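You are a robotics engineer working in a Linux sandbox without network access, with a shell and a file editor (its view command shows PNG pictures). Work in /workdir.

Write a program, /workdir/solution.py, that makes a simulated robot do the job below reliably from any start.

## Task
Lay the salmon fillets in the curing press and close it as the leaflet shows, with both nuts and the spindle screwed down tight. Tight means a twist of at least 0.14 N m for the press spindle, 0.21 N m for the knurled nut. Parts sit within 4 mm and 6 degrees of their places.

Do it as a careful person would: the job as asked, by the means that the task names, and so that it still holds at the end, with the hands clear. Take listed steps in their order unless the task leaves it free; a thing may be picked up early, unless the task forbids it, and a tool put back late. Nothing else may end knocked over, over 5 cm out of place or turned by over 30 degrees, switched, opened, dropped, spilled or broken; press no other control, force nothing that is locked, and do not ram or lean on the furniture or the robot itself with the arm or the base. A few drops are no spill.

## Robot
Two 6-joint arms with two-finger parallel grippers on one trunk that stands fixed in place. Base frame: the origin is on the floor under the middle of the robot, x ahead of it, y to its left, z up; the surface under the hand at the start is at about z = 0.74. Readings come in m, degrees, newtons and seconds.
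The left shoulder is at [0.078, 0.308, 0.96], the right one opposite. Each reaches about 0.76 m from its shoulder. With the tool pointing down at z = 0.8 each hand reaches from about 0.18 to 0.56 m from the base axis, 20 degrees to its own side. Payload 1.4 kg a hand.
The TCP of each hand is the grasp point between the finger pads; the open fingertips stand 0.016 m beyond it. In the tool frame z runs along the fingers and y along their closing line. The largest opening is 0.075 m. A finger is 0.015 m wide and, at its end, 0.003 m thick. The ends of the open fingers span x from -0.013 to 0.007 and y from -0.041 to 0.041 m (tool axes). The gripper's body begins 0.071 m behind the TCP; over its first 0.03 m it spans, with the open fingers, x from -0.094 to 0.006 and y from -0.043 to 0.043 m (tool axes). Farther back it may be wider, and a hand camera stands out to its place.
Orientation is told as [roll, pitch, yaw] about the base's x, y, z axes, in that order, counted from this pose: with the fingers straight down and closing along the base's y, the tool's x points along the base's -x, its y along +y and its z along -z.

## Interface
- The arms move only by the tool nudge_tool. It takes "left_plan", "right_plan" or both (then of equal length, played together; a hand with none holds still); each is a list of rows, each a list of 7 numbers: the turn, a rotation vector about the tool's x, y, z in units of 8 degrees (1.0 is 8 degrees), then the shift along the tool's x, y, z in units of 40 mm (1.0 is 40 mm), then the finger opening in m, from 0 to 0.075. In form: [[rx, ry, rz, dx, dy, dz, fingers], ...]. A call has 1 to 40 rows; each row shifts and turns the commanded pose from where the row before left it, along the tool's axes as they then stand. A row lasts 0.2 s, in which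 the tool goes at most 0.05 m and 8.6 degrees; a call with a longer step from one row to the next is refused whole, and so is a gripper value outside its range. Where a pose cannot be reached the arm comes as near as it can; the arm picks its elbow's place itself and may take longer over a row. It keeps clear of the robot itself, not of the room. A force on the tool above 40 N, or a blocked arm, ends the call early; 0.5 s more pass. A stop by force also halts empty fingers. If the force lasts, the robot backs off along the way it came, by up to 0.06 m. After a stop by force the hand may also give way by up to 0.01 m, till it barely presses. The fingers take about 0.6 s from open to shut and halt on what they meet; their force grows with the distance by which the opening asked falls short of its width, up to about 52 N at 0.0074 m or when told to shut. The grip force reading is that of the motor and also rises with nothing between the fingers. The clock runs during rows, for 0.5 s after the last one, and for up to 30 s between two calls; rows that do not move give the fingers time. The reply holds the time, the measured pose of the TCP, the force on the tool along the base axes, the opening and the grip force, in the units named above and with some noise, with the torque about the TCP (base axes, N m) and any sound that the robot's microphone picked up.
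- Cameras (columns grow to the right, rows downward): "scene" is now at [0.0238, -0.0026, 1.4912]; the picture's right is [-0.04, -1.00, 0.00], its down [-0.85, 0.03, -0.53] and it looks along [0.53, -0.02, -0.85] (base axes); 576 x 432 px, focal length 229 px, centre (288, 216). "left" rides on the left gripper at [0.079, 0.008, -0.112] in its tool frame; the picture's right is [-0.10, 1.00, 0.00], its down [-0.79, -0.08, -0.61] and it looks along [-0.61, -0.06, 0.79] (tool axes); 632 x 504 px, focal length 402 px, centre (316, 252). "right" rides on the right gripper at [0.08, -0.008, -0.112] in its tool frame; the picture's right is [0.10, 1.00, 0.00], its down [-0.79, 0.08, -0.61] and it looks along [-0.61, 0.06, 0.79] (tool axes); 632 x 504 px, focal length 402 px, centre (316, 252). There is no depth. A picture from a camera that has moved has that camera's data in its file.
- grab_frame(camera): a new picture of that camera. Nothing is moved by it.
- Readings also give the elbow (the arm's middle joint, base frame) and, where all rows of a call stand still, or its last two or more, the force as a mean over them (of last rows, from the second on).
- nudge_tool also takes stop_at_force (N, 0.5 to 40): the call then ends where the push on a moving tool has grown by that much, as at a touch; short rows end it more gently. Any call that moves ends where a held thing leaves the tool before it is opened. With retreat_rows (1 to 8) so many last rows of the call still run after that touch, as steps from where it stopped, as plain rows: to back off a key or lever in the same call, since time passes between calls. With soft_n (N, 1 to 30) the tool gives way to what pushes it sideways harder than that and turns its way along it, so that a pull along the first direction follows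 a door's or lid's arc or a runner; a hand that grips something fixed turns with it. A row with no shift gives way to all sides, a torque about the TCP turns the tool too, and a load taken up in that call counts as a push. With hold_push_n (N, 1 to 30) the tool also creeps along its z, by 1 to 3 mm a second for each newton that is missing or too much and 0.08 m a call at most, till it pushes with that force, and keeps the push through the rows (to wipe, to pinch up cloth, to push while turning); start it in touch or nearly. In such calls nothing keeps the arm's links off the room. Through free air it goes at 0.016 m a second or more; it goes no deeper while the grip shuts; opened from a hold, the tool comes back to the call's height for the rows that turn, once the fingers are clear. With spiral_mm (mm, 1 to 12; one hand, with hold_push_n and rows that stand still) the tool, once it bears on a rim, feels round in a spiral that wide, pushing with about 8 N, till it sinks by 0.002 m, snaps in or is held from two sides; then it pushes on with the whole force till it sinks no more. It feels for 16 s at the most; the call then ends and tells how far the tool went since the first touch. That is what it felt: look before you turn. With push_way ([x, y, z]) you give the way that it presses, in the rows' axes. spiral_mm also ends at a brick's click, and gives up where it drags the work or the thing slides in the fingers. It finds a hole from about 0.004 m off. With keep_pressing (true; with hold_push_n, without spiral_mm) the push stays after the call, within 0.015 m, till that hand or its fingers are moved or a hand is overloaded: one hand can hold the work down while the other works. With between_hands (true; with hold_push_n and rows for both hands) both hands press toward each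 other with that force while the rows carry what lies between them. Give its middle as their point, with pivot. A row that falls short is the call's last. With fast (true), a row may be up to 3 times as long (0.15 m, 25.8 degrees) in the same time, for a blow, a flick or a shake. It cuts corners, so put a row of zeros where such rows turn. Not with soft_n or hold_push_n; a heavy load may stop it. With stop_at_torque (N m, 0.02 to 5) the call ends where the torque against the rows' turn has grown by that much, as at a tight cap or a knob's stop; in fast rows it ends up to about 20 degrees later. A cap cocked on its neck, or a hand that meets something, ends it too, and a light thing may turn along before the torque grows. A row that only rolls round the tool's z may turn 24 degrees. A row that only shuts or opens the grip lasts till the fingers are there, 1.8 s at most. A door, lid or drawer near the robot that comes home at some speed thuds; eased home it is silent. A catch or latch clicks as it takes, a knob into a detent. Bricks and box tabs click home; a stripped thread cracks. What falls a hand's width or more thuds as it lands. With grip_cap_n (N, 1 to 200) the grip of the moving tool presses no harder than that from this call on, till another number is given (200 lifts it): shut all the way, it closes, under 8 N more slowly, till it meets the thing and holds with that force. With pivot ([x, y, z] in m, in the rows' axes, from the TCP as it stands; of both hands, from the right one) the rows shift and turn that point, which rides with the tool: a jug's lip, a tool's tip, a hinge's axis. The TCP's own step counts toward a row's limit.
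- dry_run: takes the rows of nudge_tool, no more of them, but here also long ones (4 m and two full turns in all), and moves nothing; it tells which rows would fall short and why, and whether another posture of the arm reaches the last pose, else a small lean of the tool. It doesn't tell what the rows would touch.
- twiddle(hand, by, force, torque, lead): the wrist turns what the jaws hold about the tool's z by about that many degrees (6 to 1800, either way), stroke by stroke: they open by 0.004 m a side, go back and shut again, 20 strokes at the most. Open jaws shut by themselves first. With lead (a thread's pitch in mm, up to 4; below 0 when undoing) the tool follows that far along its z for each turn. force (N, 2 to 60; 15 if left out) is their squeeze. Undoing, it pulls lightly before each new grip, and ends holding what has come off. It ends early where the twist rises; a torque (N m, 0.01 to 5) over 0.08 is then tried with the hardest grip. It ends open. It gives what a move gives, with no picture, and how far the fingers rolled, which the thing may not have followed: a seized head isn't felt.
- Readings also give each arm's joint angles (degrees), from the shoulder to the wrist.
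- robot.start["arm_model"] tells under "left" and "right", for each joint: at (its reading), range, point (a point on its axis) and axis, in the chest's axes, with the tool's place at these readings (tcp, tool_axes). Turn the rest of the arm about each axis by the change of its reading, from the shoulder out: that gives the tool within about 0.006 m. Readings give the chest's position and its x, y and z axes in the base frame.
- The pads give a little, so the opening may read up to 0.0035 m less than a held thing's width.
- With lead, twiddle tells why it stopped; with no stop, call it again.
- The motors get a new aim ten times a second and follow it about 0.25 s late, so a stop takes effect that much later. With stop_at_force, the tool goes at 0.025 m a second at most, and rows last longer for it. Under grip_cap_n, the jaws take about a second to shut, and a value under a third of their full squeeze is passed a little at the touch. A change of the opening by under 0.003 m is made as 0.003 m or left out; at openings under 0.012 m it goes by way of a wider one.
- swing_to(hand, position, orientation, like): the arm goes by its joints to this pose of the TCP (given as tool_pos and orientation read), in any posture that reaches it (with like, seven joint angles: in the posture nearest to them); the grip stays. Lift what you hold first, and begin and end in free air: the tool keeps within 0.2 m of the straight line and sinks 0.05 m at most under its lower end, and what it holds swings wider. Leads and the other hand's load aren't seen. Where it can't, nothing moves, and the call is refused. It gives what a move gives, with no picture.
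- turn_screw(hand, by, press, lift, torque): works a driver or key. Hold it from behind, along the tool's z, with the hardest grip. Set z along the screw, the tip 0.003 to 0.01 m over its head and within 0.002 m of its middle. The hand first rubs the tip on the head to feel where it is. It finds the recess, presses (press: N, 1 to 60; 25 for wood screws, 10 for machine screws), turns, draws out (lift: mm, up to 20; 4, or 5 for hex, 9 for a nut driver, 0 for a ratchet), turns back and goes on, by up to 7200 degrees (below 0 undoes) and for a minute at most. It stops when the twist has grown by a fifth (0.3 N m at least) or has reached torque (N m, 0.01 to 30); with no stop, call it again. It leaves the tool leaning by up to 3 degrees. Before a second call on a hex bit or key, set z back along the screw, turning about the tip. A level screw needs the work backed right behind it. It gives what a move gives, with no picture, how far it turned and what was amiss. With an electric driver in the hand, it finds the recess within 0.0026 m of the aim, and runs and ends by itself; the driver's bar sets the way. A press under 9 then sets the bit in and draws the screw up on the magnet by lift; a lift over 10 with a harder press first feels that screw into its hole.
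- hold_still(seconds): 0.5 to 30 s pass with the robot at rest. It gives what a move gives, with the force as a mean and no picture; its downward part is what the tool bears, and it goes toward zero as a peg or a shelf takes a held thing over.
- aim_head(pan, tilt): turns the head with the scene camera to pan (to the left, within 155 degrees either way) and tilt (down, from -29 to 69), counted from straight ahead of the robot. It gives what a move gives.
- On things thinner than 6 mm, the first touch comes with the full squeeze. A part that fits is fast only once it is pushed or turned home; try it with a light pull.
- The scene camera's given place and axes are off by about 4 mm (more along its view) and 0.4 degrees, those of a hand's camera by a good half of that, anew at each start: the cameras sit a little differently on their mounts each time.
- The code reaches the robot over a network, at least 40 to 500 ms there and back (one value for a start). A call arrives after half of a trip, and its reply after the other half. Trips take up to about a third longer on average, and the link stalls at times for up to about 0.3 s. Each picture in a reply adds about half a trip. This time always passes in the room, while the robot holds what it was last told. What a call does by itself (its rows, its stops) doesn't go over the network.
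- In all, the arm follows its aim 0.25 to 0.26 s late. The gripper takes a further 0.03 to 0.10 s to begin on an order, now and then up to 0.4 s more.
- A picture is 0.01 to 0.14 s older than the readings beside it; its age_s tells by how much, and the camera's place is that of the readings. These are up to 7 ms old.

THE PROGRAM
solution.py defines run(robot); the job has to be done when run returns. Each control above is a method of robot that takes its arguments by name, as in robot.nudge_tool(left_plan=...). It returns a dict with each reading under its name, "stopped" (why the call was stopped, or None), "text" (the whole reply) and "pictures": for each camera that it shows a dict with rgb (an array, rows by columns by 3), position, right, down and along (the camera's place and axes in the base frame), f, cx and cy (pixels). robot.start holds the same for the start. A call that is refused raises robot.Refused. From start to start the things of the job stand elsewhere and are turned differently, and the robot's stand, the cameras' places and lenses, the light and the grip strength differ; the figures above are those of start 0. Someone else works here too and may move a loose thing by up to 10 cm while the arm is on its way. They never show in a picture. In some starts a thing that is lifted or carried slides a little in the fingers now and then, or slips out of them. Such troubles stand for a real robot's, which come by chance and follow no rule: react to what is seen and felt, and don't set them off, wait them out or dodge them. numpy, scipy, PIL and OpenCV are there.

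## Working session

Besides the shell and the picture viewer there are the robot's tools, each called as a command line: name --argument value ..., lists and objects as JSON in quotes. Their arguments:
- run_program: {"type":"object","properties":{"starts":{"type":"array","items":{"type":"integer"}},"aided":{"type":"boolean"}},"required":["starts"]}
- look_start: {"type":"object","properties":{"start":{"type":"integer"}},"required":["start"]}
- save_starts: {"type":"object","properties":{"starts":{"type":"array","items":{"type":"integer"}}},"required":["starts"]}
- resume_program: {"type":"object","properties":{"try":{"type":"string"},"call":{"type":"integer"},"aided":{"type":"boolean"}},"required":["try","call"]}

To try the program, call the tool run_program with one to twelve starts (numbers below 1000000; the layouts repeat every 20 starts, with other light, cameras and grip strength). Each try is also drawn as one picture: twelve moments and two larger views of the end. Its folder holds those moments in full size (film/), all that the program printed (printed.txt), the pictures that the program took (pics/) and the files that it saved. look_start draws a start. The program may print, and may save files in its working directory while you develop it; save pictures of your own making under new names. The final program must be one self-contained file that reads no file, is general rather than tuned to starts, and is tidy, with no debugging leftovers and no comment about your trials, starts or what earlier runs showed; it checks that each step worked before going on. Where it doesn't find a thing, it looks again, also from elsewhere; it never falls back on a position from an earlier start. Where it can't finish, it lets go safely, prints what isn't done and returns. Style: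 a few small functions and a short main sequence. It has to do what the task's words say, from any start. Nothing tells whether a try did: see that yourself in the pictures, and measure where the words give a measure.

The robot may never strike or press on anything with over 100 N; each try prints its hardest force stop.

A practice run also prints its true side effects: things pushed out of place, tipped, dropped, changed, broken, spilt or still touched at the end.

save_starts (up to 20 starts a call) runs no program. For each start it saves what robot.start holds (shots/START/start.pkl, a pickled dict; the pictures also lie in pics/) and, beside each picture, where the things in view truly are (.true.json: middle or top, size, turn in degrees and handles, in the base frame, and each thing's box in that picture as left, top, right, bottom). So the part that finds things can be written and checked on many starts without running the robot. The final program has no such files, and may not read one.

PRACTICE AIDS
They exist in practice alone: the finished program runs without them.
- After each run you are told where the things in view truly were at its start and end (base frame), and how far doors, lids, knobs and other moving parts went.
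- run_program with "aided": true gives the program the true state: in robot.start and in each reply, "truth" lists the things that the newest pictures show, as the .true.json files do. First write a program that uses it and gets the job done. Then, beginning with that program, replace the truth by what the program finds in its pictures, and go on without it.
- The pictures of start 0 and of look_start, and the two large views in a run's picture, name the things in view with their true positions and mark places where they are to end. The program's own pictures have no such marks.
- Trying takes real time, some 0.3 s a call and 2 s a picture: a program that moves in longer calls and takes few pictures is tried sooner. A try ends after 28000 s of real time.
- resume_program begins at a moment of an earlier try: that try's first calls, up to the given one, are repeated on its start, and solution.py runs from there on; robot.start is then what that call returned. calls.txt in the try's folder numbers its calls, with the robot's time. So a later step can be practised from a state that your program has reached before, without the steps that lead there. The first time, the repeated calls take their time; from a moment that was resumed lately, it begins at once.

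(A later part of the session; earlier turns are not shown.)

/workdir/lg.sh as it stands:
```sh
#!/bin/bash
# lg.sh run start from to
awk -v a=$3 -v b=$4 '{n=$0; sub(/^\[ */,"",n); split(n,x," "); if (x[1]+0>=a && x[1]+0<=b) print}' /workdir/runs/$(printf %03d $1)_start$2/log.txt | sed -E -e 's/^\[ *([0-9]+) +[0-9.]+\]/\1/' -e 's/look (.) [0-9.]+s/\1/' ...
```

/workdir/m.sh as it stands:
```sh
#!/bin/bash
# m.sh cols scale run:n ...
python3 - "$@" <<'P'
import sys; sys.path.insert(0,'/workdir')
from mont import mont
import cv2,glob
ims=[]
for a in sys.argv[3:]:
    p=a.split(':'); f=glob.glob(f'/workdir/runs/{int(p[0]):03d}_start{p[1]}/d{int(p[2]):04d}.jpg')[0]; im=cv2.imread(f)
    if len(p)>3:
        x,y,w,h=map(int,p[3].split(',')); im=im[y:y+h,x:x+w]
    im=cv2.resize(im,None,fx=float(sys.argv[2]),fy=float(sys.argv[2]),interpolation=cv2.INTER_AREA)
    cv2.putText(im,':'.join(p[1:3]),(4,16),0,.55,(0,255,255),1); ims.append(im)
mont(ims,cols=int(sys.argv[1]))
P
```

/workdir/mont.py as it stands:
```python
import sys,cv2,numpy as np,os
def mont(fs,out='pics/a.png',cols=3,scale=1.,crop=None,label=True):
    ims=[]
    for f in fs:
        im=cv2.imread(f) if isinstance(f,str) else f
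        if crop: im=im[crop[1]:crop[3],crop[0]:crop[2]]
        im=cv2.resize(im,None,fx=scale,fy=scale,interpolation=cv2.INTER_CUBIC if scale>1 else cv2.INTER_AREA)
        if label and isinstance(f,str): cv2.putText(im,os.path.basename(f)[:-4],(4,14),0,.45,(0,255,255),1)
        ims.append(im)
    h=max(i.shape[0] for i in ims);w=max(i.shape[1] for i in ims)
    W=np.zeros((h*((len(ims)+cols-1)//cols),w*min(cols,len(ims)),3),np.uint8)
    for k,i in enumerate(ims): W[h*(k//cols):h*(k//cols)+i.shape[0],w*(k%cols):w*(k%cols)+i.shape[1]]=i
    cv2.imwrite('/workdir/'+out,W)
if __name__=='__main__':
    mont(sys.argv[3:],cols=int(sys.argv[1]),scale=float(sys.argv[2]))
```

```bash
cd /workdir && cat src/g_cell.py src/h_skill.py
```

```text
# ---------------------------------------------------------------- looking

STOCK = (BASE, LEAFLET, DISH, BOARD, PLATE, RACK, BEAM, BLOCK, FILLET, FILLET, LEMON, LEMON, CUCUMBER, CUCUMBER,
         COLLAR, COLLAR, NUT, NUT, SPINDLE, SACHET, CAP)


def viewpoint(arm, target, distance, tilt, roll=0., above=18., aside=0.):
    """The pose from which the hand camera sees the target so many degrees above its picture's middle."""
    angle = np.radians(38 - above)
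    seen = arm.mount[:3, 3] + distance * np.array([-np.sin(angle), 0, np.cos(angle)])
    for more in range(0, 40, 3):
        T = hand_pose((0, 0, 0), heading(np.subtract(target, arm.shoulder)) + aside, tilt + more, roll)
        T = shift(*np.subtract(target, apply(T, seen))) @ T
        if strain(arm.joints(T)) < 1.5:
            break
    return T


def doubt_after(world, arm, q, thing):
    """How unsure (mm) the thing's pose would still be after a picture taken at these joint angles.
    Over the table's level that pose counts from the base."""
    eye, base = copy.copy(arm), world.of(BASE)[0]
    eye.q, eye.width = q, OPEN
    sight = Sight(arm.sample, eye)
    eye.mask_hand(sight)
    arm.other.mask_hand(sight)
    info, known = sight.promise(thing, world.things), world.belief.cov[np.ix_(thing.at, thing.at)]
    if thing.pose[2, 3] > TABLE + .02:
        A, H = adjoint(inv(thing.pose) @ base.pose), world.coupling(base, thing)
        unsure = A @ inv(sight.promise(base, world.things) + np.diag(spread(1.2, .4) ** -2)) @ A.T
        info, known = solve(np.eye(6) + info @ unsure, info), H @ world.belief.cov @ H.T
    cov = inv(info + inv(known + np.diag(spread(.7, .7) ** 2)))
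    return 1000 * np.sqrt(np.diag(cov) @ np.repeat([1, thing.kind.radius ** 2 / 3], 3))


def way_to_view(world, arm, thing):
    """The route to the clear pose from which the arm's camera tells most about the thing, if there is one."""
    space, target = Space(world, arm, beside=True), apply(thing.pose, thing.kind.box[0])
    for distances, asides in ((.2, .26, .33, .4), (0, -35, 35)), ((.26, .4, .48, .56), (0, -35, 35, -70, 70)):
        views = []
        for distance, tilt, roll, aside in itertools.product(distances, (0, 25, 45), (0, -60, 60), asides):
            T = viewpoint(arm, target, distance + thing.kind.radius / 2, tilt, roll, 13, aside)
            if (q := arm.joints(T)) is not None and q[2] < 145 and (cost := space.crowding(q, OPEN)) < .7:
                views.append((cost + strain(q) / 4 + abs(q - arm.q).max() / 300 + doubt_after(world, arm, q, thing), T))
        for _, T in sorted(views, key=lambda view: view[0])[:15]:
            with contextlib.suppress(Trouble):
                return route(world, arm, T, OPEN)


class Cell:
    """The robot and what it knows."""

    def __init__(self, robot):
        self.robot, self.world = robot, World()
        self.head = Head(self.world.belief)
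        self.arms = [Arm(robot, name, self.world.belief) for name in ('left', 'right')]
        self.arms[0].other, self.arms[1].other = self.arms[::-1]
        self.stock = [self.world.add(kind) for kind in STOCK]
        self.base, self.out, self.last, self.searches = self.stock[0], self.arms[0], None, 0

    def move(self, arm, goal, opening):
        """Takes an arm to a pose; where no way has room to spare, a close one does."""
        for margin, bend in itertools.product((1, .2), ((0, 0, 0), (-25, 0, 25), (-25, 20, 5), (-20, 0, 0))):
            with contextlib.suppress(Trouble):
                legs = route(self.world, arm, goal, opening, margin, bend)
                break
        else:
            arm.failed += [q for q in [arm.joints(goal)] if q is not None]
            raise Trouble(f'the {arm.name} arm has no clear way')
        arm.travel(legs, opening)

    def park(self, arm, alone=False):
        """Takes an arm home; if it cannot get there, the other goes first."""
        try:
            if norm(arm.tool[:3, 3] - arm.home[:3, 3]) > .05:
                self.move(arm, arm.home, arm.opening)
        except Trouble:
            if alone:
                raise
            self.park(arm.other, True)
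            self.park(arm, True)

    def clear(self):
        for arm in sorted(self.arms, key=lambda arm: arm is self.out):
            self.park(arm)

    def go(self, arm, goal, opening=OPEN):
        """Brings one arm to a pose, with the other out of its way. A hand with a load stays shut."""
        self.park(arm.other)
        self.out = arm
        self.move(arm, goal, arm.opening if arm.load else opening)

    def watch(self, arm, thing):
        """Brings an empty hand to where it sees the thing well, if there is such a place."""
        if way := way_to_view(self.world, arm, thing):
            arm.travel(way, OPEN)

    def search(self, view):
        for thing in self.stock:
            if thing not in self.world.things:
                self.world.find(view, thing)
        for spindle, block in itertools.product(self.world.of(SPINDLE), self.world.of(BLOCK)):
            stands = lean(spindle.pose) < 20 and spindle.pose[2, 3] < TABLE + .01
            if stands and norm((spindle.pose - block.pose)[:2, 3]) > .012:
                self.world.lay(block, shift(*spindle.pose[:2, 3], TABLE), 3, 15)

    def overview(self):
        self.clear()
        return View(self.robot.grab_frame(camera='scene')['pictures']['scene'], self.head)

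    def scan(self, arm, *view):
        """Searches from a viewpoint, if the arm can get there."""
        with contextlib.suppress(Trouble):
            self.go(arm, viewpoint(arm, *view))
            self.look(arm)
            self.search(self.last)

    def locate(self, kind, near):
        """The loose thing of that kind that is nearest to a place. If none is known, it is looked for from above
        and from all sides; after a false find the search goes on with the next view."""
        spots = list(itertools.product(((.5, .05), (.42, .35), (.36, .05), (.68, .3), (.68, 0)), self.arms))
        for _ in range(len(spots) + 2):
            if loose := [thing for thing in self.world.of(kind) if not thing.carrier]:
                return min(loose, key=lambda thing: norm(thing.pose[:3, 3] - near))
            if self.searches:
                (x, y), arm = spots[self.searches - 1]
                self.scan(arm, (x, y * arm.side, TABLE), .4, 10)
            else:
                self.search(self.overview())
            self.searches = (self.searches + 1) % (len(spots) + 1)
        raise Trouble(f'the {kind.name} was not found')

    def look(self, arm, sought=None):
        """Takes a picture with the hand and brings the belief up to date; a loose part that has left its place
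        is sought round it. Gives how well each thing fits."""
        view = self.last = arm.view()
        shares = self.world.review(view)
        for thing, share in shares.items():
            if not thing.carrier and thing.kind in SITES and share < (.55 if thing is sought else .3):
                plain = thing is sought or len(view.outline(thing, self.world.things)[0]) > 50
                if plain and self.world.find(view, thing, thing.pose[:3, 3]):
                    shares[thing] = 1
        return shares

    def survey(self):
        """Finds all parts from above, then learns each arm's errors from views of the press."""
        for arm in self.arms:
            for turn in (0, -25, 25):
                arm.follow([arm.joints(hand_pose((.55, .3 * arm.side, 1.1), turn, 60))], .04)
                if arm.find_mount(View(self.robot.grab_frame(camera=arm.name)['pictures'][arm.name], arm)) > .7:
                    break
            arm.follow([arm.joints(arm.home)], .04)
        self.robot.aim_head(pan=0, tilt=54)
        view = self.overview()
        self.world.find_table(view)
        self.search(view)
        middle = apply(self.locate(BASE, np.zeros(3)).pose, [0, 0, .03])
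        for arm in self.arms:
            self.go(arm, viewpoint(arm, middle, .4, 15))
            doubt = self.world.belief.cov.copy()
            self.world.measure(arm.view(), self.base, .3)
            self.world.belief.cov = doubt
            self.look(arm)
            for target in ((middle, .36, 22, 60), (middle, .36, 22, -60), ((.44, .32 * arm.side, .75), .4, 6, 0, 14),
                           ((.68, .25 * arm.side, .75), .44, 20)):
                self.scan(arm, *target)


# ---------------------------------------------------------------- taking and putting

# How much wider than a part the fingers may open to let it go. They snap open and would kick the neighbours
# of a fillet or the sachet, and from the rack the hand springs aside.
LEEWAY = collections.defaultdict(lambda: (.003, .005, .009, .014), {FILLET: (.001,), SACHET: (.002,), RACK: (.003, .009, .014, .022)})
CROSS = np.array([[1, 0, 0], [-1, 0, 0], [0, 1, 0], [0, -1, 0]])
FINGERTIPS = [0, 0, .01] + .025 * CROSS
DITHER = [(0, 0), (0, 0), (.001, 0), (-.0005, .0009), (-.0005, -.0009), (-.0015, 0), (.0008, .0013), (.0008, -.0013)]


def confirm(cell, arm, thing):
    """Looks whether the thing still lies where it was. Gives how well it fits."""
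    before = thing.pose
    share = cell.look(arm, thing).get(thing, 1)
    if share < .45 and not thing.carrier:
        cell.world.forget(thing)
        thing.fallen = True
        raise Trouble(f'the {thing.kind.name} is not where it was')
    if thing.kind.distance(apply(inv(before) @ thing.pose, thing.kind.skin)).max() > .008:
        raise Trouble(f'the {thing.kind.name} has moved')
    if share > .7:
        cell.searches = 0
    return share


def inspect(cell, thing):
    """Takes a close look at a thing, with the hand that is there already or else the one on its side."""
    arm = cell.out if norm(cell.out.tool[:3, 3] - thing.pose[:3, 3]) < .2 else cell.arms[int(thing.pose[1, 3] < cell.base.pose[1, 3])]
    cell.park(arm.other)
    cell.out = arm
    cell.watch(arm, thing)
    return confirm(cell, arm, thing)


def approach(cell, arm, thing, tool, opening, stops=(0,)):
    """Brings the tool down to a pose that counts from the thing, with a look and a trim at some heights over it."""
    cell.go(arm, above(arm, thing.pose @ tool, HOVER), opening)
    if confirm(cell, arm, thing) < .45:
        raise Trouble(f'the {thing.kind.name} is not where it should be')
    arm.trim(above(arm, thing.pose @ tool, HOVER), FINGERTIPS, .0022)
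    for height in stops:
        q = arm.joints(thing.pose @ tool)
        if q is None or Space(cell.world, arm, thing).clearances(q, opening).min() < 0:
            raise Trouble(f'there is no room at the {thing.kind.name}')
        arm.glide(above(arm, thing.pose @ tool, height), .008)
        confirm(cell, arm, thing)
        arm.trim(above(arm, thing.pose @ tool, height), FINGERTIPS, .0015)


def rise(arm, height=HOVER):
    arm.follow(climb(arm, arm.tool, arm.tool[2, 3] + height) or [arm.q], .01)


def take(cell, thing, grip):
    arm, narrow = grip.arm, grip.opening < grip.width + grip.slant + .01
    approach(cell, arm, thing, grip.tool, grip.opening, (grip.depth + .005, 0) if narrow else (0,))
    arm.shut(grip_cap_n=SOFT.get(thing.kind, 200))
    if not grip.fits(arm.width):
        arm.let_go(grip.opening)
        rise(arm)
        cell.world.unsettle(thing, 6, 10)
        raise Trouble(f'the fingers have missed the {thing.kind.name}')
    cell.world.attach(thing, arm, grip.site)
    arm.load, arm.grip, arm.origin = thing, grip, arm.tool
    rise(arm, HOVER + .015 * (thing.kind is SPINDLE))
    check_hold(cell, arm)


def check_hold(cell, arm, witness=False):
    """Measures how the load sits in the hand; the other hand may watch too."""
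    thing = arm.load
    cell.world.unsettle(thing, .3, 1.5)
    shares = [cell.look(eye).get(thing) for eye in (arm, arm.other)[:1 + witness]]
    if not arm.grip.fits(arm.width) or max([share for share in shares if share is not None], default=1) < .45:
        raise Trouble(f'the {thing.kind.name} is not in the hand as it should be')


def align(cell, arm, goal, within):
    """Brings the load to a pose, which is reckoned anew after each look."""
    thing = arm.load
    for _ in range(3):
        check_hold(cell, arm, True)
        tool, corners = goal() @ inv(thing.place), apply(thing.place, CROSS * np.maximum(thing.kind.box[1], .02))
        miss = norm(arm.miss(tool, corners), axis=1).max()
        arm.trim(tool, corners, within)
        if miss < within + .002:
            return


def release(cell, arm, z=None):
    """Opens as far as there is room and leaves the load to rest, at the height z if that is known."""
    thing, space = arm.load, Space(cell.world, arm)
    pose, arm.load = thing.pose, None
    if z is None:
        cell.world.lay(thing, pose, 2, 3)
    else:
        cell.world.hand_over(thing, None, level(pose, z), spread((1.2, 1.2, .6), (.6, .6, 1.5)))
    gap = max(gap for gap in LEEWAY[thing.kind] if gap < .004 or space.clearances(arm.q, arm.grip.width + gap).min() > .7)
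    arm.let_go(max(arm.grip.width + gap, arm.width + .0028))
    rise(arm)


def feel(cell, arm, goal, mouth, aside, depth):
    """Lines the load up over the goal and lets a point of it sink that much deeper, with a small wiggle."""
    thing = arm.load
    arm.glide(shift(z=.005) @ goal() @ inv(thing.place), .004)
    align(cell, arm, lambda: shift(*aside, .005) @ goal(), .0014)
    way = apply(goal(), mouth) - apply(thing.pose, mouth) + [*aside, 0]
    wiggle = [depth * np.array([.05 * i * np.cos(i), .05 * i * np.sin(i), -.3 - .07 * i]) for i in range(9)]
    arm.creep(apply(thing.place, mouth), way + [(0, 0, .002), (0, 0, 0), *wiggle, (0, 0, -depth)])
    cell.world.unsettle(cell.base, .7, .7)
    check_hold(cell, arm, True)


def peck(cell, arm, goal, mouth):
    """Lets a point of the load find into its fit, which it enters with the load at the goal.
    While it still rides high, the hand tries again a little aside."""
    for aside in DITHER:
        feel(cell, arm, goal, mouth, aside, .006)
        if (apply(arm.load.pose, mouth) - apply(goal(), mouth))[2] < -.002:
            return
    raise Trouble(f'the {arm.load.kind.name} does not go on')


def sink(cell, arm, seat):
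    """Lowers the load to just over its seat. Gives how high any of it has stayed."""
    thing = arm.load
    arm.glide(seat(.0025) @ inv(thing.place), .005, True)
    check_hold(cell, arm, True)
    return (apply(inv(seat(0)) @ thing.pose, thing.kind.skin) - thing.kind.skin)[:, 2].max()


def lower(cell, arm, seat, entry):
    """Lowers the load into a loose fit; where it rides on the rim, it is lifted and lined up anew."""
    thing = arm.load
    for _ in range(3):
        arm.glide(seat(entry + .006) @ inv(thing.place), .006)
        align(cell, arm, lambda: seat(entry + .006), .0013)
        if sink(cell, arm, seat) < .009:
            corners = apply(thing.place, CROSS * np.maximum(thing.kind.box[1], .02))
            arm.touching = (thing.pose - seat(0))[2, 3] < .001
            return arm.trim(seat(.0018) @ inv(thing.place), corners, .0016, .5)
    raise Trouble(f'the {thing.kind.name} does not go down')


def thread(cell, arm, seat, entry):
    """Works the load into a close fit and slides it down. The beam goes on aslant, its far end first."""
    thing = arm.load
    far = (thing.kind is BEAM) * (1 if arm.grip.tool[0, 3] < 0 else -1)
    mouths = [(end * far * STUD_X / 1000, 0, 0) for end in (1, -1)[:1 + abs(far)]]
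    for _ in range(4):
        for x, _, _ in mouths:
            peck(cell, arm, lambda: seat(entry) @ shift(x) @ spin('y', 2.4 * far) @ shift(-x), [x, 0, 0])
        entered = apply(thing.pose - seat(entry), mouths)[:, 2].max() < -.002
        if entered and any(sink(cell, arm, seat) < least for least in (.009, .009, max(.009, entry - .007))):
            return
    raise Trouble(f'the {thing.kind.name} does not go down')


def put(cell, arm, task):
    """Lowers the load to its seat while the other hand watches."""
    thing, turn = arm.load, arm.grip.final @ inv(arm.grip.tool)

    def seat(z):
        return shift(z=z) @ task.goal() @ turn
    cell.go(arm, seat(task.hover) @ inv(thing.place))
    check_hold(cell, arm)
    ahead = [arm.joints(seat(0) @ spin('z', turn) @ inv(thing.place)) for turn in (0, -30, -60)[:3 if thing.kind is NUT else 1]]
    arm.ahead = [q for q in ahead if q is not None]
    cell.watch(arm.other, thing)
    arm.ahead = []
    align(cell, arm, lambda: seat(task.hover), .0025)
    q = arm.joints(seat(.002) @ inv(thing.place))
    if q is None or Space(cell.world, arm).clearances(q, arm.grip.width).min() < .3:
        raise Trouble(f'the {thing.kind.name} has shifted in the hand')
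    if thing.kind is NUT:
        start_thread(cell, arm, seat)
        return release(cell, arm, thing.pose[2, 3])
    (thread if thing.kind in FITTED else lower)(cell, arm, seat, task.entry)
    release(cell, arm, seat(0)[2, 3])
    if thing.kind not in LAID:
        cell.look(arm.other)


def centre(cell, thing, seat):
    """Shifts a thing toward a seat on the base: the fingers close, without a squeeze, on where one of its sites belongs."""
    seat, options = Thing(thing.kind, level(seat, thing.place[2, 3]), cell.base), []
    off = inv(seat.pose) @ thing.pose
    off = off @ spin('z', wrap(heading(off[:3, 0]), thing.kind.period or 1) - heading(off[:3, 0]))
    turns = [spin('z', turn) for turn in range(0, 360, thing.kind.period or 15)]
    for grip, turn, gap in itertools.product(grips(cell.arms, thing.kind, seat.pose), turns, (.007, .013)):
        miss, q = abs((inv(turn @ grip.site) @ off @ turn @ grip.site)[1, 3]), grip.arm.joints(seat.pose @ turn @ grip.tool)
        opening = grip.width + 2 * miss + gap
        if miss > .001 and strain(q) < 3 and (cost := strain(q) + Space(cell.world, grip.arm).crowding(q, opening)) < np.inf:
            options.append(grip._replace(cost=grip.cost + cost - 2000 * miss, tool=turn @ grip.tool, opening=opening))
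    if not options:
        raise Trouble(f'the {thing.kind.name} cannot be shifted')
    grip = min(options, key=lambda grip: grip.cost)
    approach(cell, grip.arm, seat, grip.tool, grip.opening, (grip.depth + .005, 0))
    for gap in (.0005, .0045):
        grip.arm.jaws(grip.width + gap)
    rise(grip.arm)


def put_back(cell, arm):
    """Leaves the load where it was taken, to be sought anew. It goes down the way that it came up."""
    thing = arm.load
    for height in (HOVER, .1, .2, .3):
        with contextlib.suppress(Trouble):
            cell.go(arm, above(arm, arm.origin, height))
            break
    else:
        raise Trouble(f'the {arm.name} arm has no clear way')
    arm.follow((climb(arm, arm.origin, arm.tool[2, 3]) or [arm.q])[::-1], .01)
    with contextlib.suppress(Trouble):
        arm.glide(shift(z=.002) @ arm.origin, .006, True)
    release(cell, arm)
    cell.world.unsettle(thing, 6, 10)


def set_down(cell, arm, task):
    """Lays the load on a free part of the table, or failing that back where it was taken."""
    thing = arm.load
    try:
        check_hold(cell, arm)
        spot = free_spot(cell.world, arm, task)
        cell.go(arm, above(arm, spot @ inv(thing.place), .02))
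        check_hold(cell, arm)
        arm.glide(spot @ inv(thing.place), .006, True)
    except Trouble:
        if not still_held(cell, arm):
            raise
        return put_back(cell, arm)
    release(cell, arm)


def draw(cell, thing):
    """Draws a thing that cannot be gripped closer with the closed fingertips."""
    arm, catch, path, end = choose_pull(cell.world, cell.arms, thing)
    tool = inv(thing.pose) @ catch
    thing.catches.append(path[0])
    approach(cell, arm, thing, tool, 0, (.004,))
    down = shift(z=-.006 if thing.kind is BEAM else -.004) @ thing.pose @ tool
    arm.follow(arm.line(*(shift(*move) @ down for move in path - path[0])), .007, True)
    rise(arm)
    cell.world.lay(thing, end, 10, 10)
    cell.world.forget(thing)
    cell.world.find(arm.view(), thing, end[:3, 3])


def still_held(cell, arm):
    """Feels whether the load is there after a trouble; a lost one is forgotten."""
    arm.shut()
    if not arm.holding:
        thing, arm.load = arm.load, None
        thing.fallen = True
        cell.world.lay(thing, level(thing.pose, TABLE), 10, 10)
        cell.world.forget(thing)
    return arm.holding


def empty_hands(cell, task):
    """Gets both hands empty after a trouble. A load that has reached its place stays there."""
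    for arm in cell.arms:
        if arm.load and still_held(cell, arm):
            cell.look(arm)
            if task.met_by(arm.load):
                release(cell, arm, arm.load.pose[2, 3])
            else:
                set_down(cell, arm, task)
```

```bash
cd /workdir && ./lg.sh 45 224 1100 1142; ls runs/045_start224 | awk '/^d11[0-4]/' | tr '\n' ' '
```

```text
1103 l w43.7 nut 0.95 err[2 -1 1] tilt 0/0 off [-0.7 -0.7 -6 ] turn -0.3 lean 0.3
1104 BASE MOVED nudge_tool (0.488, 0.038, 0.822, -91.0)
1105 SNAP tight
1106 view r spindl dist 0.22 az 145 el 26 2s
1108 r w74.9 spindl 1.00 err[26 -48 -0] tilt 74/74
1108 PRINT press spindle: the press spindle has moved
1108 view r spindl dist 0.28 az 151 el 28 2s
1110 r w74.9 spindl 0.42 err[26 -48 -0] tilt 74/74 | low: spindl0.4
1110 PRINT press spindle: the press spindle is not where it was
1112 view r spindl dist 0.34 az 150 el 51 2s
1114 r w74.9 spindl 0.52 err[-44 -3 21] tilt 0/74 | low: block0.1 spindl0.5
1114 TAKE spindl [688.9 -270.4 740 ] right cost 1.0 w47 lean 0 tilt 45 swing -0 open 69 at [0 0 67.5]
1116 r w68.9 spindl 1.00 err[22 -32 -1] tilt 75/74 | low: block0.1
1116 PRINT press spindle: the press spindle has moved
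1116 view r spindl dist 0.28 az -152 el 28 2s
1118 r w74.9 spindl 0.27 err[22 -32 -1] tilt 75/74 | low: block0.2 spindl0.3
1118 PRINT press spindle: the press spindle is not where it was
1121 l w74.6 spindl -1.00 err[40 -21 -1] tilt 75/74 | low: block0.2
1122 view r spindl dist 0.28 az 150 el 28 2s
1124 r w74.9 spindl 1.00 err[41 -32 0] tilt 74/74 | low: block0.1
1124 PRINT press spindle: the press spindle has moved
1124 view r spindl dist 0.28 az 122 el 28 2s
1126 r w74.9 spindl 0.48 err[41 -32 0] tilt 74/74 | low: block0.1 spindl0.5
1126 TAKE spindl [783.4 -330.1 745.6] right ROUGH cost 8.3 w15 lean 74 tilt 65 swing 30 open 40 at [-14.6 9 66.6]
1130 r w39.8 spindl 0.35 err[41 -32 0] tilt 74/74 | low: block0.3 spindl0.4
1130 PRINT press spindle: the press spindle is not where it was
1132 r w74.9 spindl -1.00 err[42 -30 0] tilt 74/74 | low: block0.1
1135 l w74.6 spindl -1.00 err[42 -30 0] tilt 74/74
1135 view l spindl dist 0.33 az -156 el 39 2s
1137 l w74.6 spindl 0.59 err[-180 432 23] tilt 74/74
1137 TAKE spindl [542.8 187.2 768.7] left ROUGH cost 3.3 w12 lean 74 tilt -30 swing 0 open 34 at [1 0.2 20.5]
1141 l w33.8 spindl 0.15 err[-180 432 23] tilt 74/74 | low: beam0.4 spindl0.2 nut0.4
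1141 PRINT press spindle: the press spindle is not where it was
d1103.jpg d1108.jpg d1110.jpg d1114.jpg d1116.jpg d1118.jpg d1121.jpg d1124.jpg d1126.jpg d1130.jpg d1132.jpg d1135.jpg d1137.jpg d1141.jpg d1144.jpg d1146.jpg d1149.jpg 
```

```bash
cd /workdir && cat src/d_world.py
```

```text
# ---------------------------------------------------------------- finding and following the parts

# Mean and spread of log(R/G), log(B/G) and log(G), counted from the table's grey.
COLOURS = {
    'table': ((0, -.01, -.1), (.03, .05, .3)), 'wood': ((.19, -.34, 0), (.05, .09, .35)),
    'blue': ((-.27, .6, -.5), (.15, .25, .5)), 'white': ((.015, -.07, .38), (.04, .05, .16)),
    'salmon': ((.7, -.78, -.35), (.2, .22, .4)), 'yellow': ((.1, -.8, .25), (.06, .25, .22)),
    'green': ((-.14, -.63, .2), (.09, .2, .45)), 'linen': ((.06, -.16, .15), (.04, .05, .17)),
    'red': ((.95, -.1, -.8), (.3, .2, .5)), 'black': ((0, -.05, -1.4), (.1, .12, .45)),
    'brass': ((.3, -1.05, -.35), (.12, .3, .45)), 'steel': ((.05, -.11, -.35), (.04, .07, .3))}
# For outlines that are easily mistaken: their colours, and the shares of these between which a fit gains credit.
CREDITS = {SPINDLE: ('black', (.25, .6)), FILLET: ('salmon red', (.12, .35))}
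SLOPES = np.array([(s * np.cos(a), s * np.sin(a)) for s in np.arange(0, .45, .03) for a in np.arange(24) * np.pi / 12])


def slides(thing, share):
    """How a thing that fits badly may have moved: by a step along itself, give or take some mm and degrees."""
    likely = {(0, 3, 6): True, (0, 7, 18): thing.held or thing.kind in (BASE, SPINDLE), (0, 20, 8): thing.kind is BEAM,
              (0, 10, 40): thing.held and share < .5, (0, 25, 40): thing.kind is BASE and share < .45}
    loose_beam = thing.kind is BEAM and (thing.held or not thing.carrier)
    likely.update({(end * step, 5, 2): loose_beam for step in np.arange(.014, .08, .014) for end in ENDS})
    return [slide for slide in likely if likely[slide]]


class World:
    """The parts as far as they are known, and a grid of places on the table."""

    def __init__(self):
        self.belief, self.things, self.rim = Belief(), [], None
        self.grid = np.array([(x, y, TABLE) for x in np.arange(.2, .92, .004) for y in np.arange(-.7, .7, .004)])

    def of(self, kind):
        return [thing for thing in self.things if thing.kind is kind]

    def add(self, kind):
        thing = Thing(kind)
        self.belief.add(thing, np.ones(6))
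        return thing

    def forget(self, thing):
        self.things = [other for other in self.things if other is not thing]

    def find_table(self, view):
        """Cuts the grid down to the table's top."""
        grey = view.sample(self.tint(view, 'table'), view.project(self.grid)) > .5
        grey = cv2.erode(grey.reshape(len(np.unique(self.grid[:, 0])), -1).astype(np.uint8), np.ones((3, 3)))
        _, labels, stats, _ = cv2.connectedComponentsWithStats(grey)
        large = 1 + np.flatnonzero(stats[1:, cv2.CC_STAT_AREA] > .1 * stats[1:, cv2.CC_STAT_AREA].max())
        box = cv2.boxPoints(cv2.minAreaRect(cv2.findNonZero(np.isin(labels, large).astype(np.uint8))))
        self.grid = self.grid[cv2.fillConvexPoly(0 * grey, box.round().astype(np.int32), 1).ravel() > 0]
        self.rim = cv2.convexHull(np.float32(self.grid[:, :2]))

    def ground(self, points, without=None, rims=False):
        """The height of whatever lies topmost at these places; thin rims may count too."""
        z = np.full(len(points), TABLE)
        for thing in self.things:
            if thing is not without and not thing.held and thing.kind.bears and lean(thing.pose) < 5:
                local = apply(inv(thing.pose), points)
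                for x, y, a, b, _, _, top in thing.kind.solids[rims | (thing.kind.solids[:, 2:4].min(1) > .015)]:
                    inside = (abs(local[:, 0] - x) < max(a, .002)) & (abs(local[:, 1] - y) < max(b, .002))
                    z[inside] = np.maximum(z[inside], thing.pose[2, 3] + top)
        return z

    def rested(self, thing, T, rims):
        """The pose that the thing takes when it is let down at T, and whether the ground there is uneven."""
        if thing.kind.radius > .08:
            return T, False
        if lean(rest := thing.kind.rest_like(T)):
            middle, rest = [UP * thing.kind.body[5:].mean()], spin('z', bearing(T) - bearing(rest)) @ rest
            return shift(*(apply(T, middle) - apply(rest, middle))[0, :2], *self.ground(apply(T, middle), thing)) @ rest, False
        foot = apply(level(T, 0), skin_of(thing.kind.body * [1, 1, 1, 1, 1, 0, 0], .003))
        ground = self.ground(foot, thing, rims)
        heights = (ground - SLOPES @ (foot - T[:3, 3])[:, :2].T).max(1)
        best = np.argmin(heights + .002 * norm(SLOPES, axis=1))
        tipped = twist([0, 0, 0, SLOPES[best, 1], -SLOPES[best, 0], 0])
        return shift(T[0, 3], T[1, 3], heights[best]) @ tipped @ spin('z', heading(T[:3, 0])), np.ptp(ground) > .003

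    def lay(self, thing, T, mm, degrees, rims=False):
        """Takes the thing to be lying at about T."""
        pose, uneven = self.rested(thing, T, rims)
        z, tilt = (1.5, 6) if uneven else (1, 2) if lean(T) > 45 else (.5 if pose[2, 3] > TABLE + .002 else .2, .25)
        self.hand_over(thing, None, pose, spread((mm, mm, z), (tilt, tilt, degrees)))
        if thing.kind is SPINDLE:
            self.belief.cov[thing.at[5], thing.at[5]] = .1

    def hand_over(self, thing, carrier, pose, sigma):
        """The thing is now at this pose, give or take sigma along the room's axes, and moves with the carrier."""
        thing.place, thing.carrier = inv(carrier.pose) @ pose if carrier else pose, carrier
        self.belief.reset(thing, sigma, pose[:3, :3].T)

    def attach(self, thing, arm, site):
        """The thing is now between the fingers, which draw the site to their middle and mostly square it up."""
        held = inv(arm.tool) @ thing.pose @ site
        turn = np.r_[0, 0, 0, np.cross(held[:3, 1], [0, 1, 0])]
        middle = shift(held[0, 3], 0, held[2, 3])
        self.hand_over(thing, arm, arm.tool @ middle @ twist(turn) @ frame(held[:3, :3]) @ inv(site), spread(.5, .6))
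        self.unsettle(thing, 1 + 15 * norm(turn), 5 if thing.kind is SPINDLE else 1.5)
        askew = .6 * adjoint(inv(thing.place) @ middle) @ turn
        self.belief.cov[np.ix_(thing.at, thing.at)] += np.outer(askew, askew)
        self.belief.widen(thing, spread(0, (0, 0, 15 * (thing.kind is SPINDLE))))

    def unrest(self, thing, mm, degrees):
        """The covariance of a slide and turn: about the pads if the thing is held, else on its ground."""
        if thing.held:
            A, rock = adjoint(inv(thing.place) @ shift(z=.008)), .8 if thing.kind is SPINDLE else .25
            sigma = spread((mm, mm / 4, mm), np.array([rock, 1, rock]) * degrees)
        else:
            A = adjoint(frame(thing.pose[:3, :3].T, UP * thing.kind.body[5:].mean() * sideways(thing.pose)))
            tip = .4 * (thing.kind in SITES and apply(thing.pose, thing.kind.skin)[:, 2].min() > TABLE + .002)
            sigma = spread((mm, mm, mm * tip), np.array([tip, tip, 1]) * degrees / max(1, thing.kind.radius / .06))
        return A @ np.diag(sigma ** 2) @ A.T

    def unsettle(self, thing, mm, degrees):
        self.belief.cov[np.ix_(thing.at, thing.at)] += self.unrest(thing, mm, degrees)

    def coupling(self, observer, thing):
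        """How the thing's pose, counted from a camera's bearer or from another thing, depends on the state."""
        H = np.zeros((6, len(self.belief.cov)))
        A = adjoint(inv(thing.pose))
        H[:, thing.at] = np.eye(6)
        H[:, observer.at] -= A @ observer.sensitivity()
        if thing.carrier:
            H[:, thing.carrier.at] += A @ thing.carrier.sensitivity()
        return H

    def tint(self, view, colour):
        """Each pixel's likelihood of having that colour."""
        if view.tints is None:
            shade = np.log(cv2.GaussianBlur(view.rgb, (0, 0), .5).astype(np.float32) + 8)
            shade = shade @ np.float32([[1, 0, 0], [-1, -1, 1], [0, 1, 0]])
            bare = self.grid[::23][(abs(self.grid[::23, :2] - [.56, 0]) < [.24, .45]).all(1)]
            bare = bare[view.visible(bare, self.things)]
            if view.owner.white is None or len(bare) > 250:
                view.owner.white = np.median(view.sample(shade, view.project(bare)), 0)
            odds = {name: (1 + (((shade - view.owner.white - np.float32(mean)) / np.float32(sd)) ** 2).sum(2) / 6) ** -5
                    for name, (mean, sd) in COLOURS.items()}
            total = sum(odds.values()) + .003
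            view.tints = {name: p / total for name, p in odds.items()}
        return sum(view.tints[name] for name in colour.split())

    def credit(self, view, thing):
        """A factor on the thing's fit, by how much of its colour the picture has where it should show."""
        points = apply(thing.pose, thing.kind.core)
        points = points[view.visible(points, [other for other in self.things if other is not thing])]
        if thing.kind not in CREDITS or len(points) < 15:
            return 1
        colours, shares = CREDITS[thing.kind]
        return np.interp(view.sample(self.tint(view, colours), view.project(points)).mean(), shares, (.4, 1))

    def shadow(self, view, thing):
        """Whether a black thing's fit is likely just a shadow: it would be well inside others, or mostly hidden after a fall."""
        skin = apply(thing.pose, thing.kind.skin)
        depths = [other.kind.distance(apply(inv(other.pose), skin)) for other in self.things
                  if other is not thing and other.kind not in (LEAFLET, BLOCK)]
        hidden = thing.fallen and len(view.outline(thing, self.things)[0]) < .55 * len(view.outline(thing, [])[0])
        return hidden or (np.min(depths or [0], 0) < -.003).mean() > .1

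    def match(self, view, thing, outline, doubt=0):
        """Fits the thing's outline in the view. Gives how well it fits and the update called for,
        which is no surer than the model is true, least of all along the line of sight."""
        H, C = self.coupling(view.owner, thing), inv(view.owner.camera) @ thing.pose
        fit = view.fit(*outline, C, H @ self.belief.cov @ H.T + np.diag(spread(.1, .05) ** 2) + doubt, not np.any(doubt))
        ray = np.r_[inv(C)[:3, 3] / norm(C[:3, 3]), 0, 0, 0]
        floor = (thing.kind.rough / 1500) ** 2 * (np.diag(np.repeat([1, thing.kind.radius ** -2], 3)) + 36 * np.outer(ray, ray))
        weight = inv(np.eye(6) / view.trust(thing, len(outline[0])) + fit.info @ floor)
        return fit.share, (H, weight @ fit.info, weight @ fit.evidence)

    def measure(self, view, thing, least=.55):
        """Updates the belief from the thing's outline. Gives how well that fits, or None if it is hidden.
        The thing, or the camera, is taken to have slid only where that fits clearly better."""
        outline, place = view.outline(thing, self.things), thing.place
        count, moved, slid = len(outline[0]), place, (0, 0)
        if count < 10:
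            return None
        share, update = self.match(view, thing, outline)
        needed = max(share + .03 + thing.kind.rough / 8 + 1 / count ** .5, .62)
        for along, *slide in slides(thing, share):
            thing.place = place @ shift(along)
            if needed < .95 and len((outline := view.outline(thing, self.things))[0]) > max(40, .7 * count):
                if (other := self.match(view, thing, outline, self.unrest(thing, *slide)))[0] > needed:
                    (share, update), moved, slid, needed = other, thing.place, slide, other[0] + .05
        thing.place = moved
        share *= self.credit(view, thing)
        if share > least:
            self.unsettle(thing, *slid)
            if slid[0] and not thing.held:
                view.owner.shake(3)
            self.belief.fuse(*update)
        return share

    def review(self, view):
        """Measures the things in view, the plainest first. Gives how well each fits."""
        worth = {thing: len(view.outline(thing, self.things)[0]) / thing.kind.rough ** .5 for thing in self.things}
        shares = {thing: self.measure(view, thing) for thing in sorted(worth, key=worth.get)[::-1] if worth[thing]}
        return {thing: share for thing, share in shares.items() if share is not None}

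    def places(self, view, thing, near):
        """Poses at which the picture has the thing's colour and not round it, best first."""
        kind = thing.kind
        grid = self.grid if near is None else self.grid[norm(self.grid[:, :2] - near[:2], axis=1) < .14]
        grid = np.c_[grid[:, :2], self.ground(grid, thing)][::1 + 2 * (kind.radius > .08)]
        tint = view.blank(self.tint(view, kind.colour), [
            t for t in self.things if t is not thing and (t.kind.colour in kind.colour or t.kind is LEAFLET)])
        x, y, a, b, r, z0, z1 = kind.body
        z, gap = (z0 + z1) / 2, .005 + .4 * (z1 - z0)
        ring = skin_of((x, y, a + gap, b + gap, r + gap, z, z), a / 3)
        ring = np.unique(ring[kind.distance(ring) > .9 * gap], axis=0)
        found, stances = [], kind.stances(thing.fallen)
        for T in stances:
            def seen(spots, points):
                return view.sample(tint, view.project(spots[:, None] + apply(T, points))).mean(1)
            spots = grid[seen(grid, kind.core[:6]) > .15]
            score = seen(spots, kind.core) - seen(spots, ring)
            for _ in range(1 + 6 // len(stances)):
                if score.max(initial=0) > .12:
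                    spot = spots[score.argmax()]
                    found.append((score.max(), shift(*spot) @ T))
                    score[norm(spots - spot, axis=1) < .012] = 0
        found.sort(key=lambda item: -item[0])
        return [item for item in found if item[0] > .5 * found[0][0]][:60 if kind is SPINDLE or thing.fallen and kind.tumbles else 7]

    def find(self, view, thing, near=None, least=0):
        """Searches the picture for a good fit of the thing, anywhere or near a place.
        A soft one that fell may be propped on a rim, and so nearer than it seems."""
        before, trials, eye = (thing.place, self.belief.cov.copy()), [], view.owner.camera[:3, 3]
        least = max(least, .4 if isinstance(view.owner, Head) else .68)
        lifts = np.arange(0, .03, .007) if thing.fallen and thing.kind in SOFT else [0]
        for (score, T), lift in itertools.product(self.places(view, thing, near), lifts):
            T = shift(*(eye - T[:3, 3]) * lift / (eye[2] - T[2, 3])) @ T
            self.lay(thing, T, 4, 5, lift > 0)
            outline = view.outline(thing, self.things)
            share, update = self.match(view, thing, outline) if len(outline[0]) >= 10 else (0, None)
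            if share > least and score + 1.5 * share > 1.2 and not (thing.kind is SPINDLE and self.shadow(view, thing)):
                trials.append(((score + 1.5 * share - 1) * len(outline[0]) ** .5, T, lift, update))
        if not trials:
            thing.place, self.belief.cov = before
            return False
        _, T, lift, update = max(trials, key=lambda trial: trial[0])
        self.lay(thing, T, 30, 10, lift > 0)
        self.belief.fuse(*update)
        self.unsettle(thing, 700 * norm(T[:3, 3] - eye) / view.f, 2)
        self.things += [thing] * (thing not in self.things)
        return True
```

```bash
cd /workdir && ./m.sh 3 0.7 45:224:1108 45:224:1110 45:224:1114 45:224:1116 45:224:1124 45:224:1126; grep -a -n "spindl" runs/045_start224/log.txt | head -20 | cut -c1-200
```

```text
2:[ 13   31.7] look l 0.7s w74.9 | low: spindl0.4
23:[ 52  112.3] look l 0.2s w2.6 dish 0.83 err[ 0. -2. -0.] tilt 2/1 inhand [-3.8 57.4 28.8] off [-0.9  2.2 28. ] turn 0.8 lean 1.6 | low: spindl0.5
34:[ 70  140.2] look l 0.8s w74.6 dish 0.72 err[ 1. -0. -0.] tilt 0/0 off [-0.4 -0.6 -0.1] turn 0.0 lean 0.1 | low: spindl0.5
45:[ 88  170.8] look l 0.5s w3.1 rack 0.88 err[-1. -1.  0.] tilt 0/0 inhand [30.9 83.6 37. ] off [-0.7  0.9 48.1] turn -0.3 lean 0.3 | low: spindl0.4
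47:[ 90  177.0] look l 0.5s w3.1 rack 0.90 err[-1. -1.  0.] tilt 0/0 inhand [30.8 83.7 37. ] off [-0.6  0.7 48.1] turn -0.4 lean 0.3 | low: spindl0.4
49:[ 93  180.0] look l 0.5s w3.1 rack 0.91 err[ 0. -1. -0.] tilt 1/1 inhand [30.8 83.8 37.1] off [-1.8 -2.4 39. ] turn -0.2 lean 0.5 | low: spindl0.4
52:[ 97  185.7] look l 0.5s w3.1 rack 0.93 err[-0. -1. -0.] tilt 0/0 inhand [30.8 83.7 37.2] off [-1.6 -2.   3.6] turn -0.1 lean 0.3 | low: spindl0.4
57:[107  206.0] look l 0.7s w74.9 rack 0.99 err[-0. -1.  0.] tilt 0/0 off [0.1 0.2 0.1] turn 0.2 lean 0.0 | low: spindl0.4
66:[123  239.0] look r 0.5s w46.0 fillet 0.89 err[ 1. -1.  1.] tilt 1/0 inhand [ 8.1 -0.1 30.5] | low: spindl0.5
67:[127  246.3] look r 0.6s w46.0 fillet 0.90 err[ 0. -1. -0.] tilt 0/0 inhand [ 8.  -0.  30.8] off [ 2.1 -0.9 33.4] turn 0.5 lean 0.1 | low: spindl0.5
81:[151  297.7] look l 0.5s w54.9 fillet 0.98 err[-0. -0.  0.] tilt 0/0 off [ 0.7 -2.6 -0. ] turn -0.1 lean 0.2 | low: spindl0.5
82:[153  300.2] look l 0.4s w54.9 fillet 0.98 err[-0. -0.  0.] tilt 0/0 off [ 0.7 -2.7 -0.1] turn -0.2 lean 0.2 | low: spindl0.5
84:[159  308.6] look l 0.5s w46.5 fillet 0.93 err[-0.  0.  0.] tilt 1/1 inhand [10.3  0.  23.6] off [ 2.9 -6.3 28.7] turn -0.1 lean 1.4 | low: spindl0.5
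85:[163  313.1] look l 0.5s w46.5 fillet 0.94 err[-0. -0. -0.] tilt 0/1 inhand [10.2  0.  23.6] off [ 1.4 -2.6 30.4] turn 0.0 lean 0.6 | low: spindl0.5
87:[165  319.4] look l 0.4s w46.5 fillet 0.93 err[-0. -0. -0.] tilt 1/1 inhand [10.2  0.  23.6] off [ 1.4 -2.7 30.4] turn 0.0 lean 0.6 | low: spindl0.5
90:[169  323.9] look l 0.5s w46.5 fillet 0.91 err[ 1. -0. -0.] tilt 1/1 inhand [ 9.7 -0.1 24.3] off [ 0.7 -0.7 21.4] turn -0.2 lean 0.9 | low: spindl0.5 rack0.3
93:[174  330.6] look l 0.7s w46.5 fillet 1.00 err[ 1. -1.  1.] tilt 1/1 inhand [ 9.4 -0.1 24.3] off [ 0.6 -1.4  1.3] turn -0.5 lean 0.7 | low: spindl0.5
142:[249  488.8] look l 0.9s w21.8 sachet 0.84 err[-0.  0.  0.] tilt 0/1 inhand [ 1.2  0.  19.6] off [14.9  5.2 41.1] turn -0.7 lean 0.0 | low: spindl0.5
145:[252  492.4] look l 0.8s w21.8 sachet 0.86 err[-1. -1. -0.] tilt 1/1 inhand [ 1.3  0.  19.4] off [ 0.5  1.9 37.8] turn 0.7 lean 0.9 | low: spindl0.5
147:[255  495.8] look l 0.8s w21.8 sachet 0.81 err[-0. -0.  1.] tilt 0/0 inhand [ 1.4  0.  19.3] off [-0.9  2.2 29.5] turn 0.0 lean 0.5 | low: spindl0.5
```

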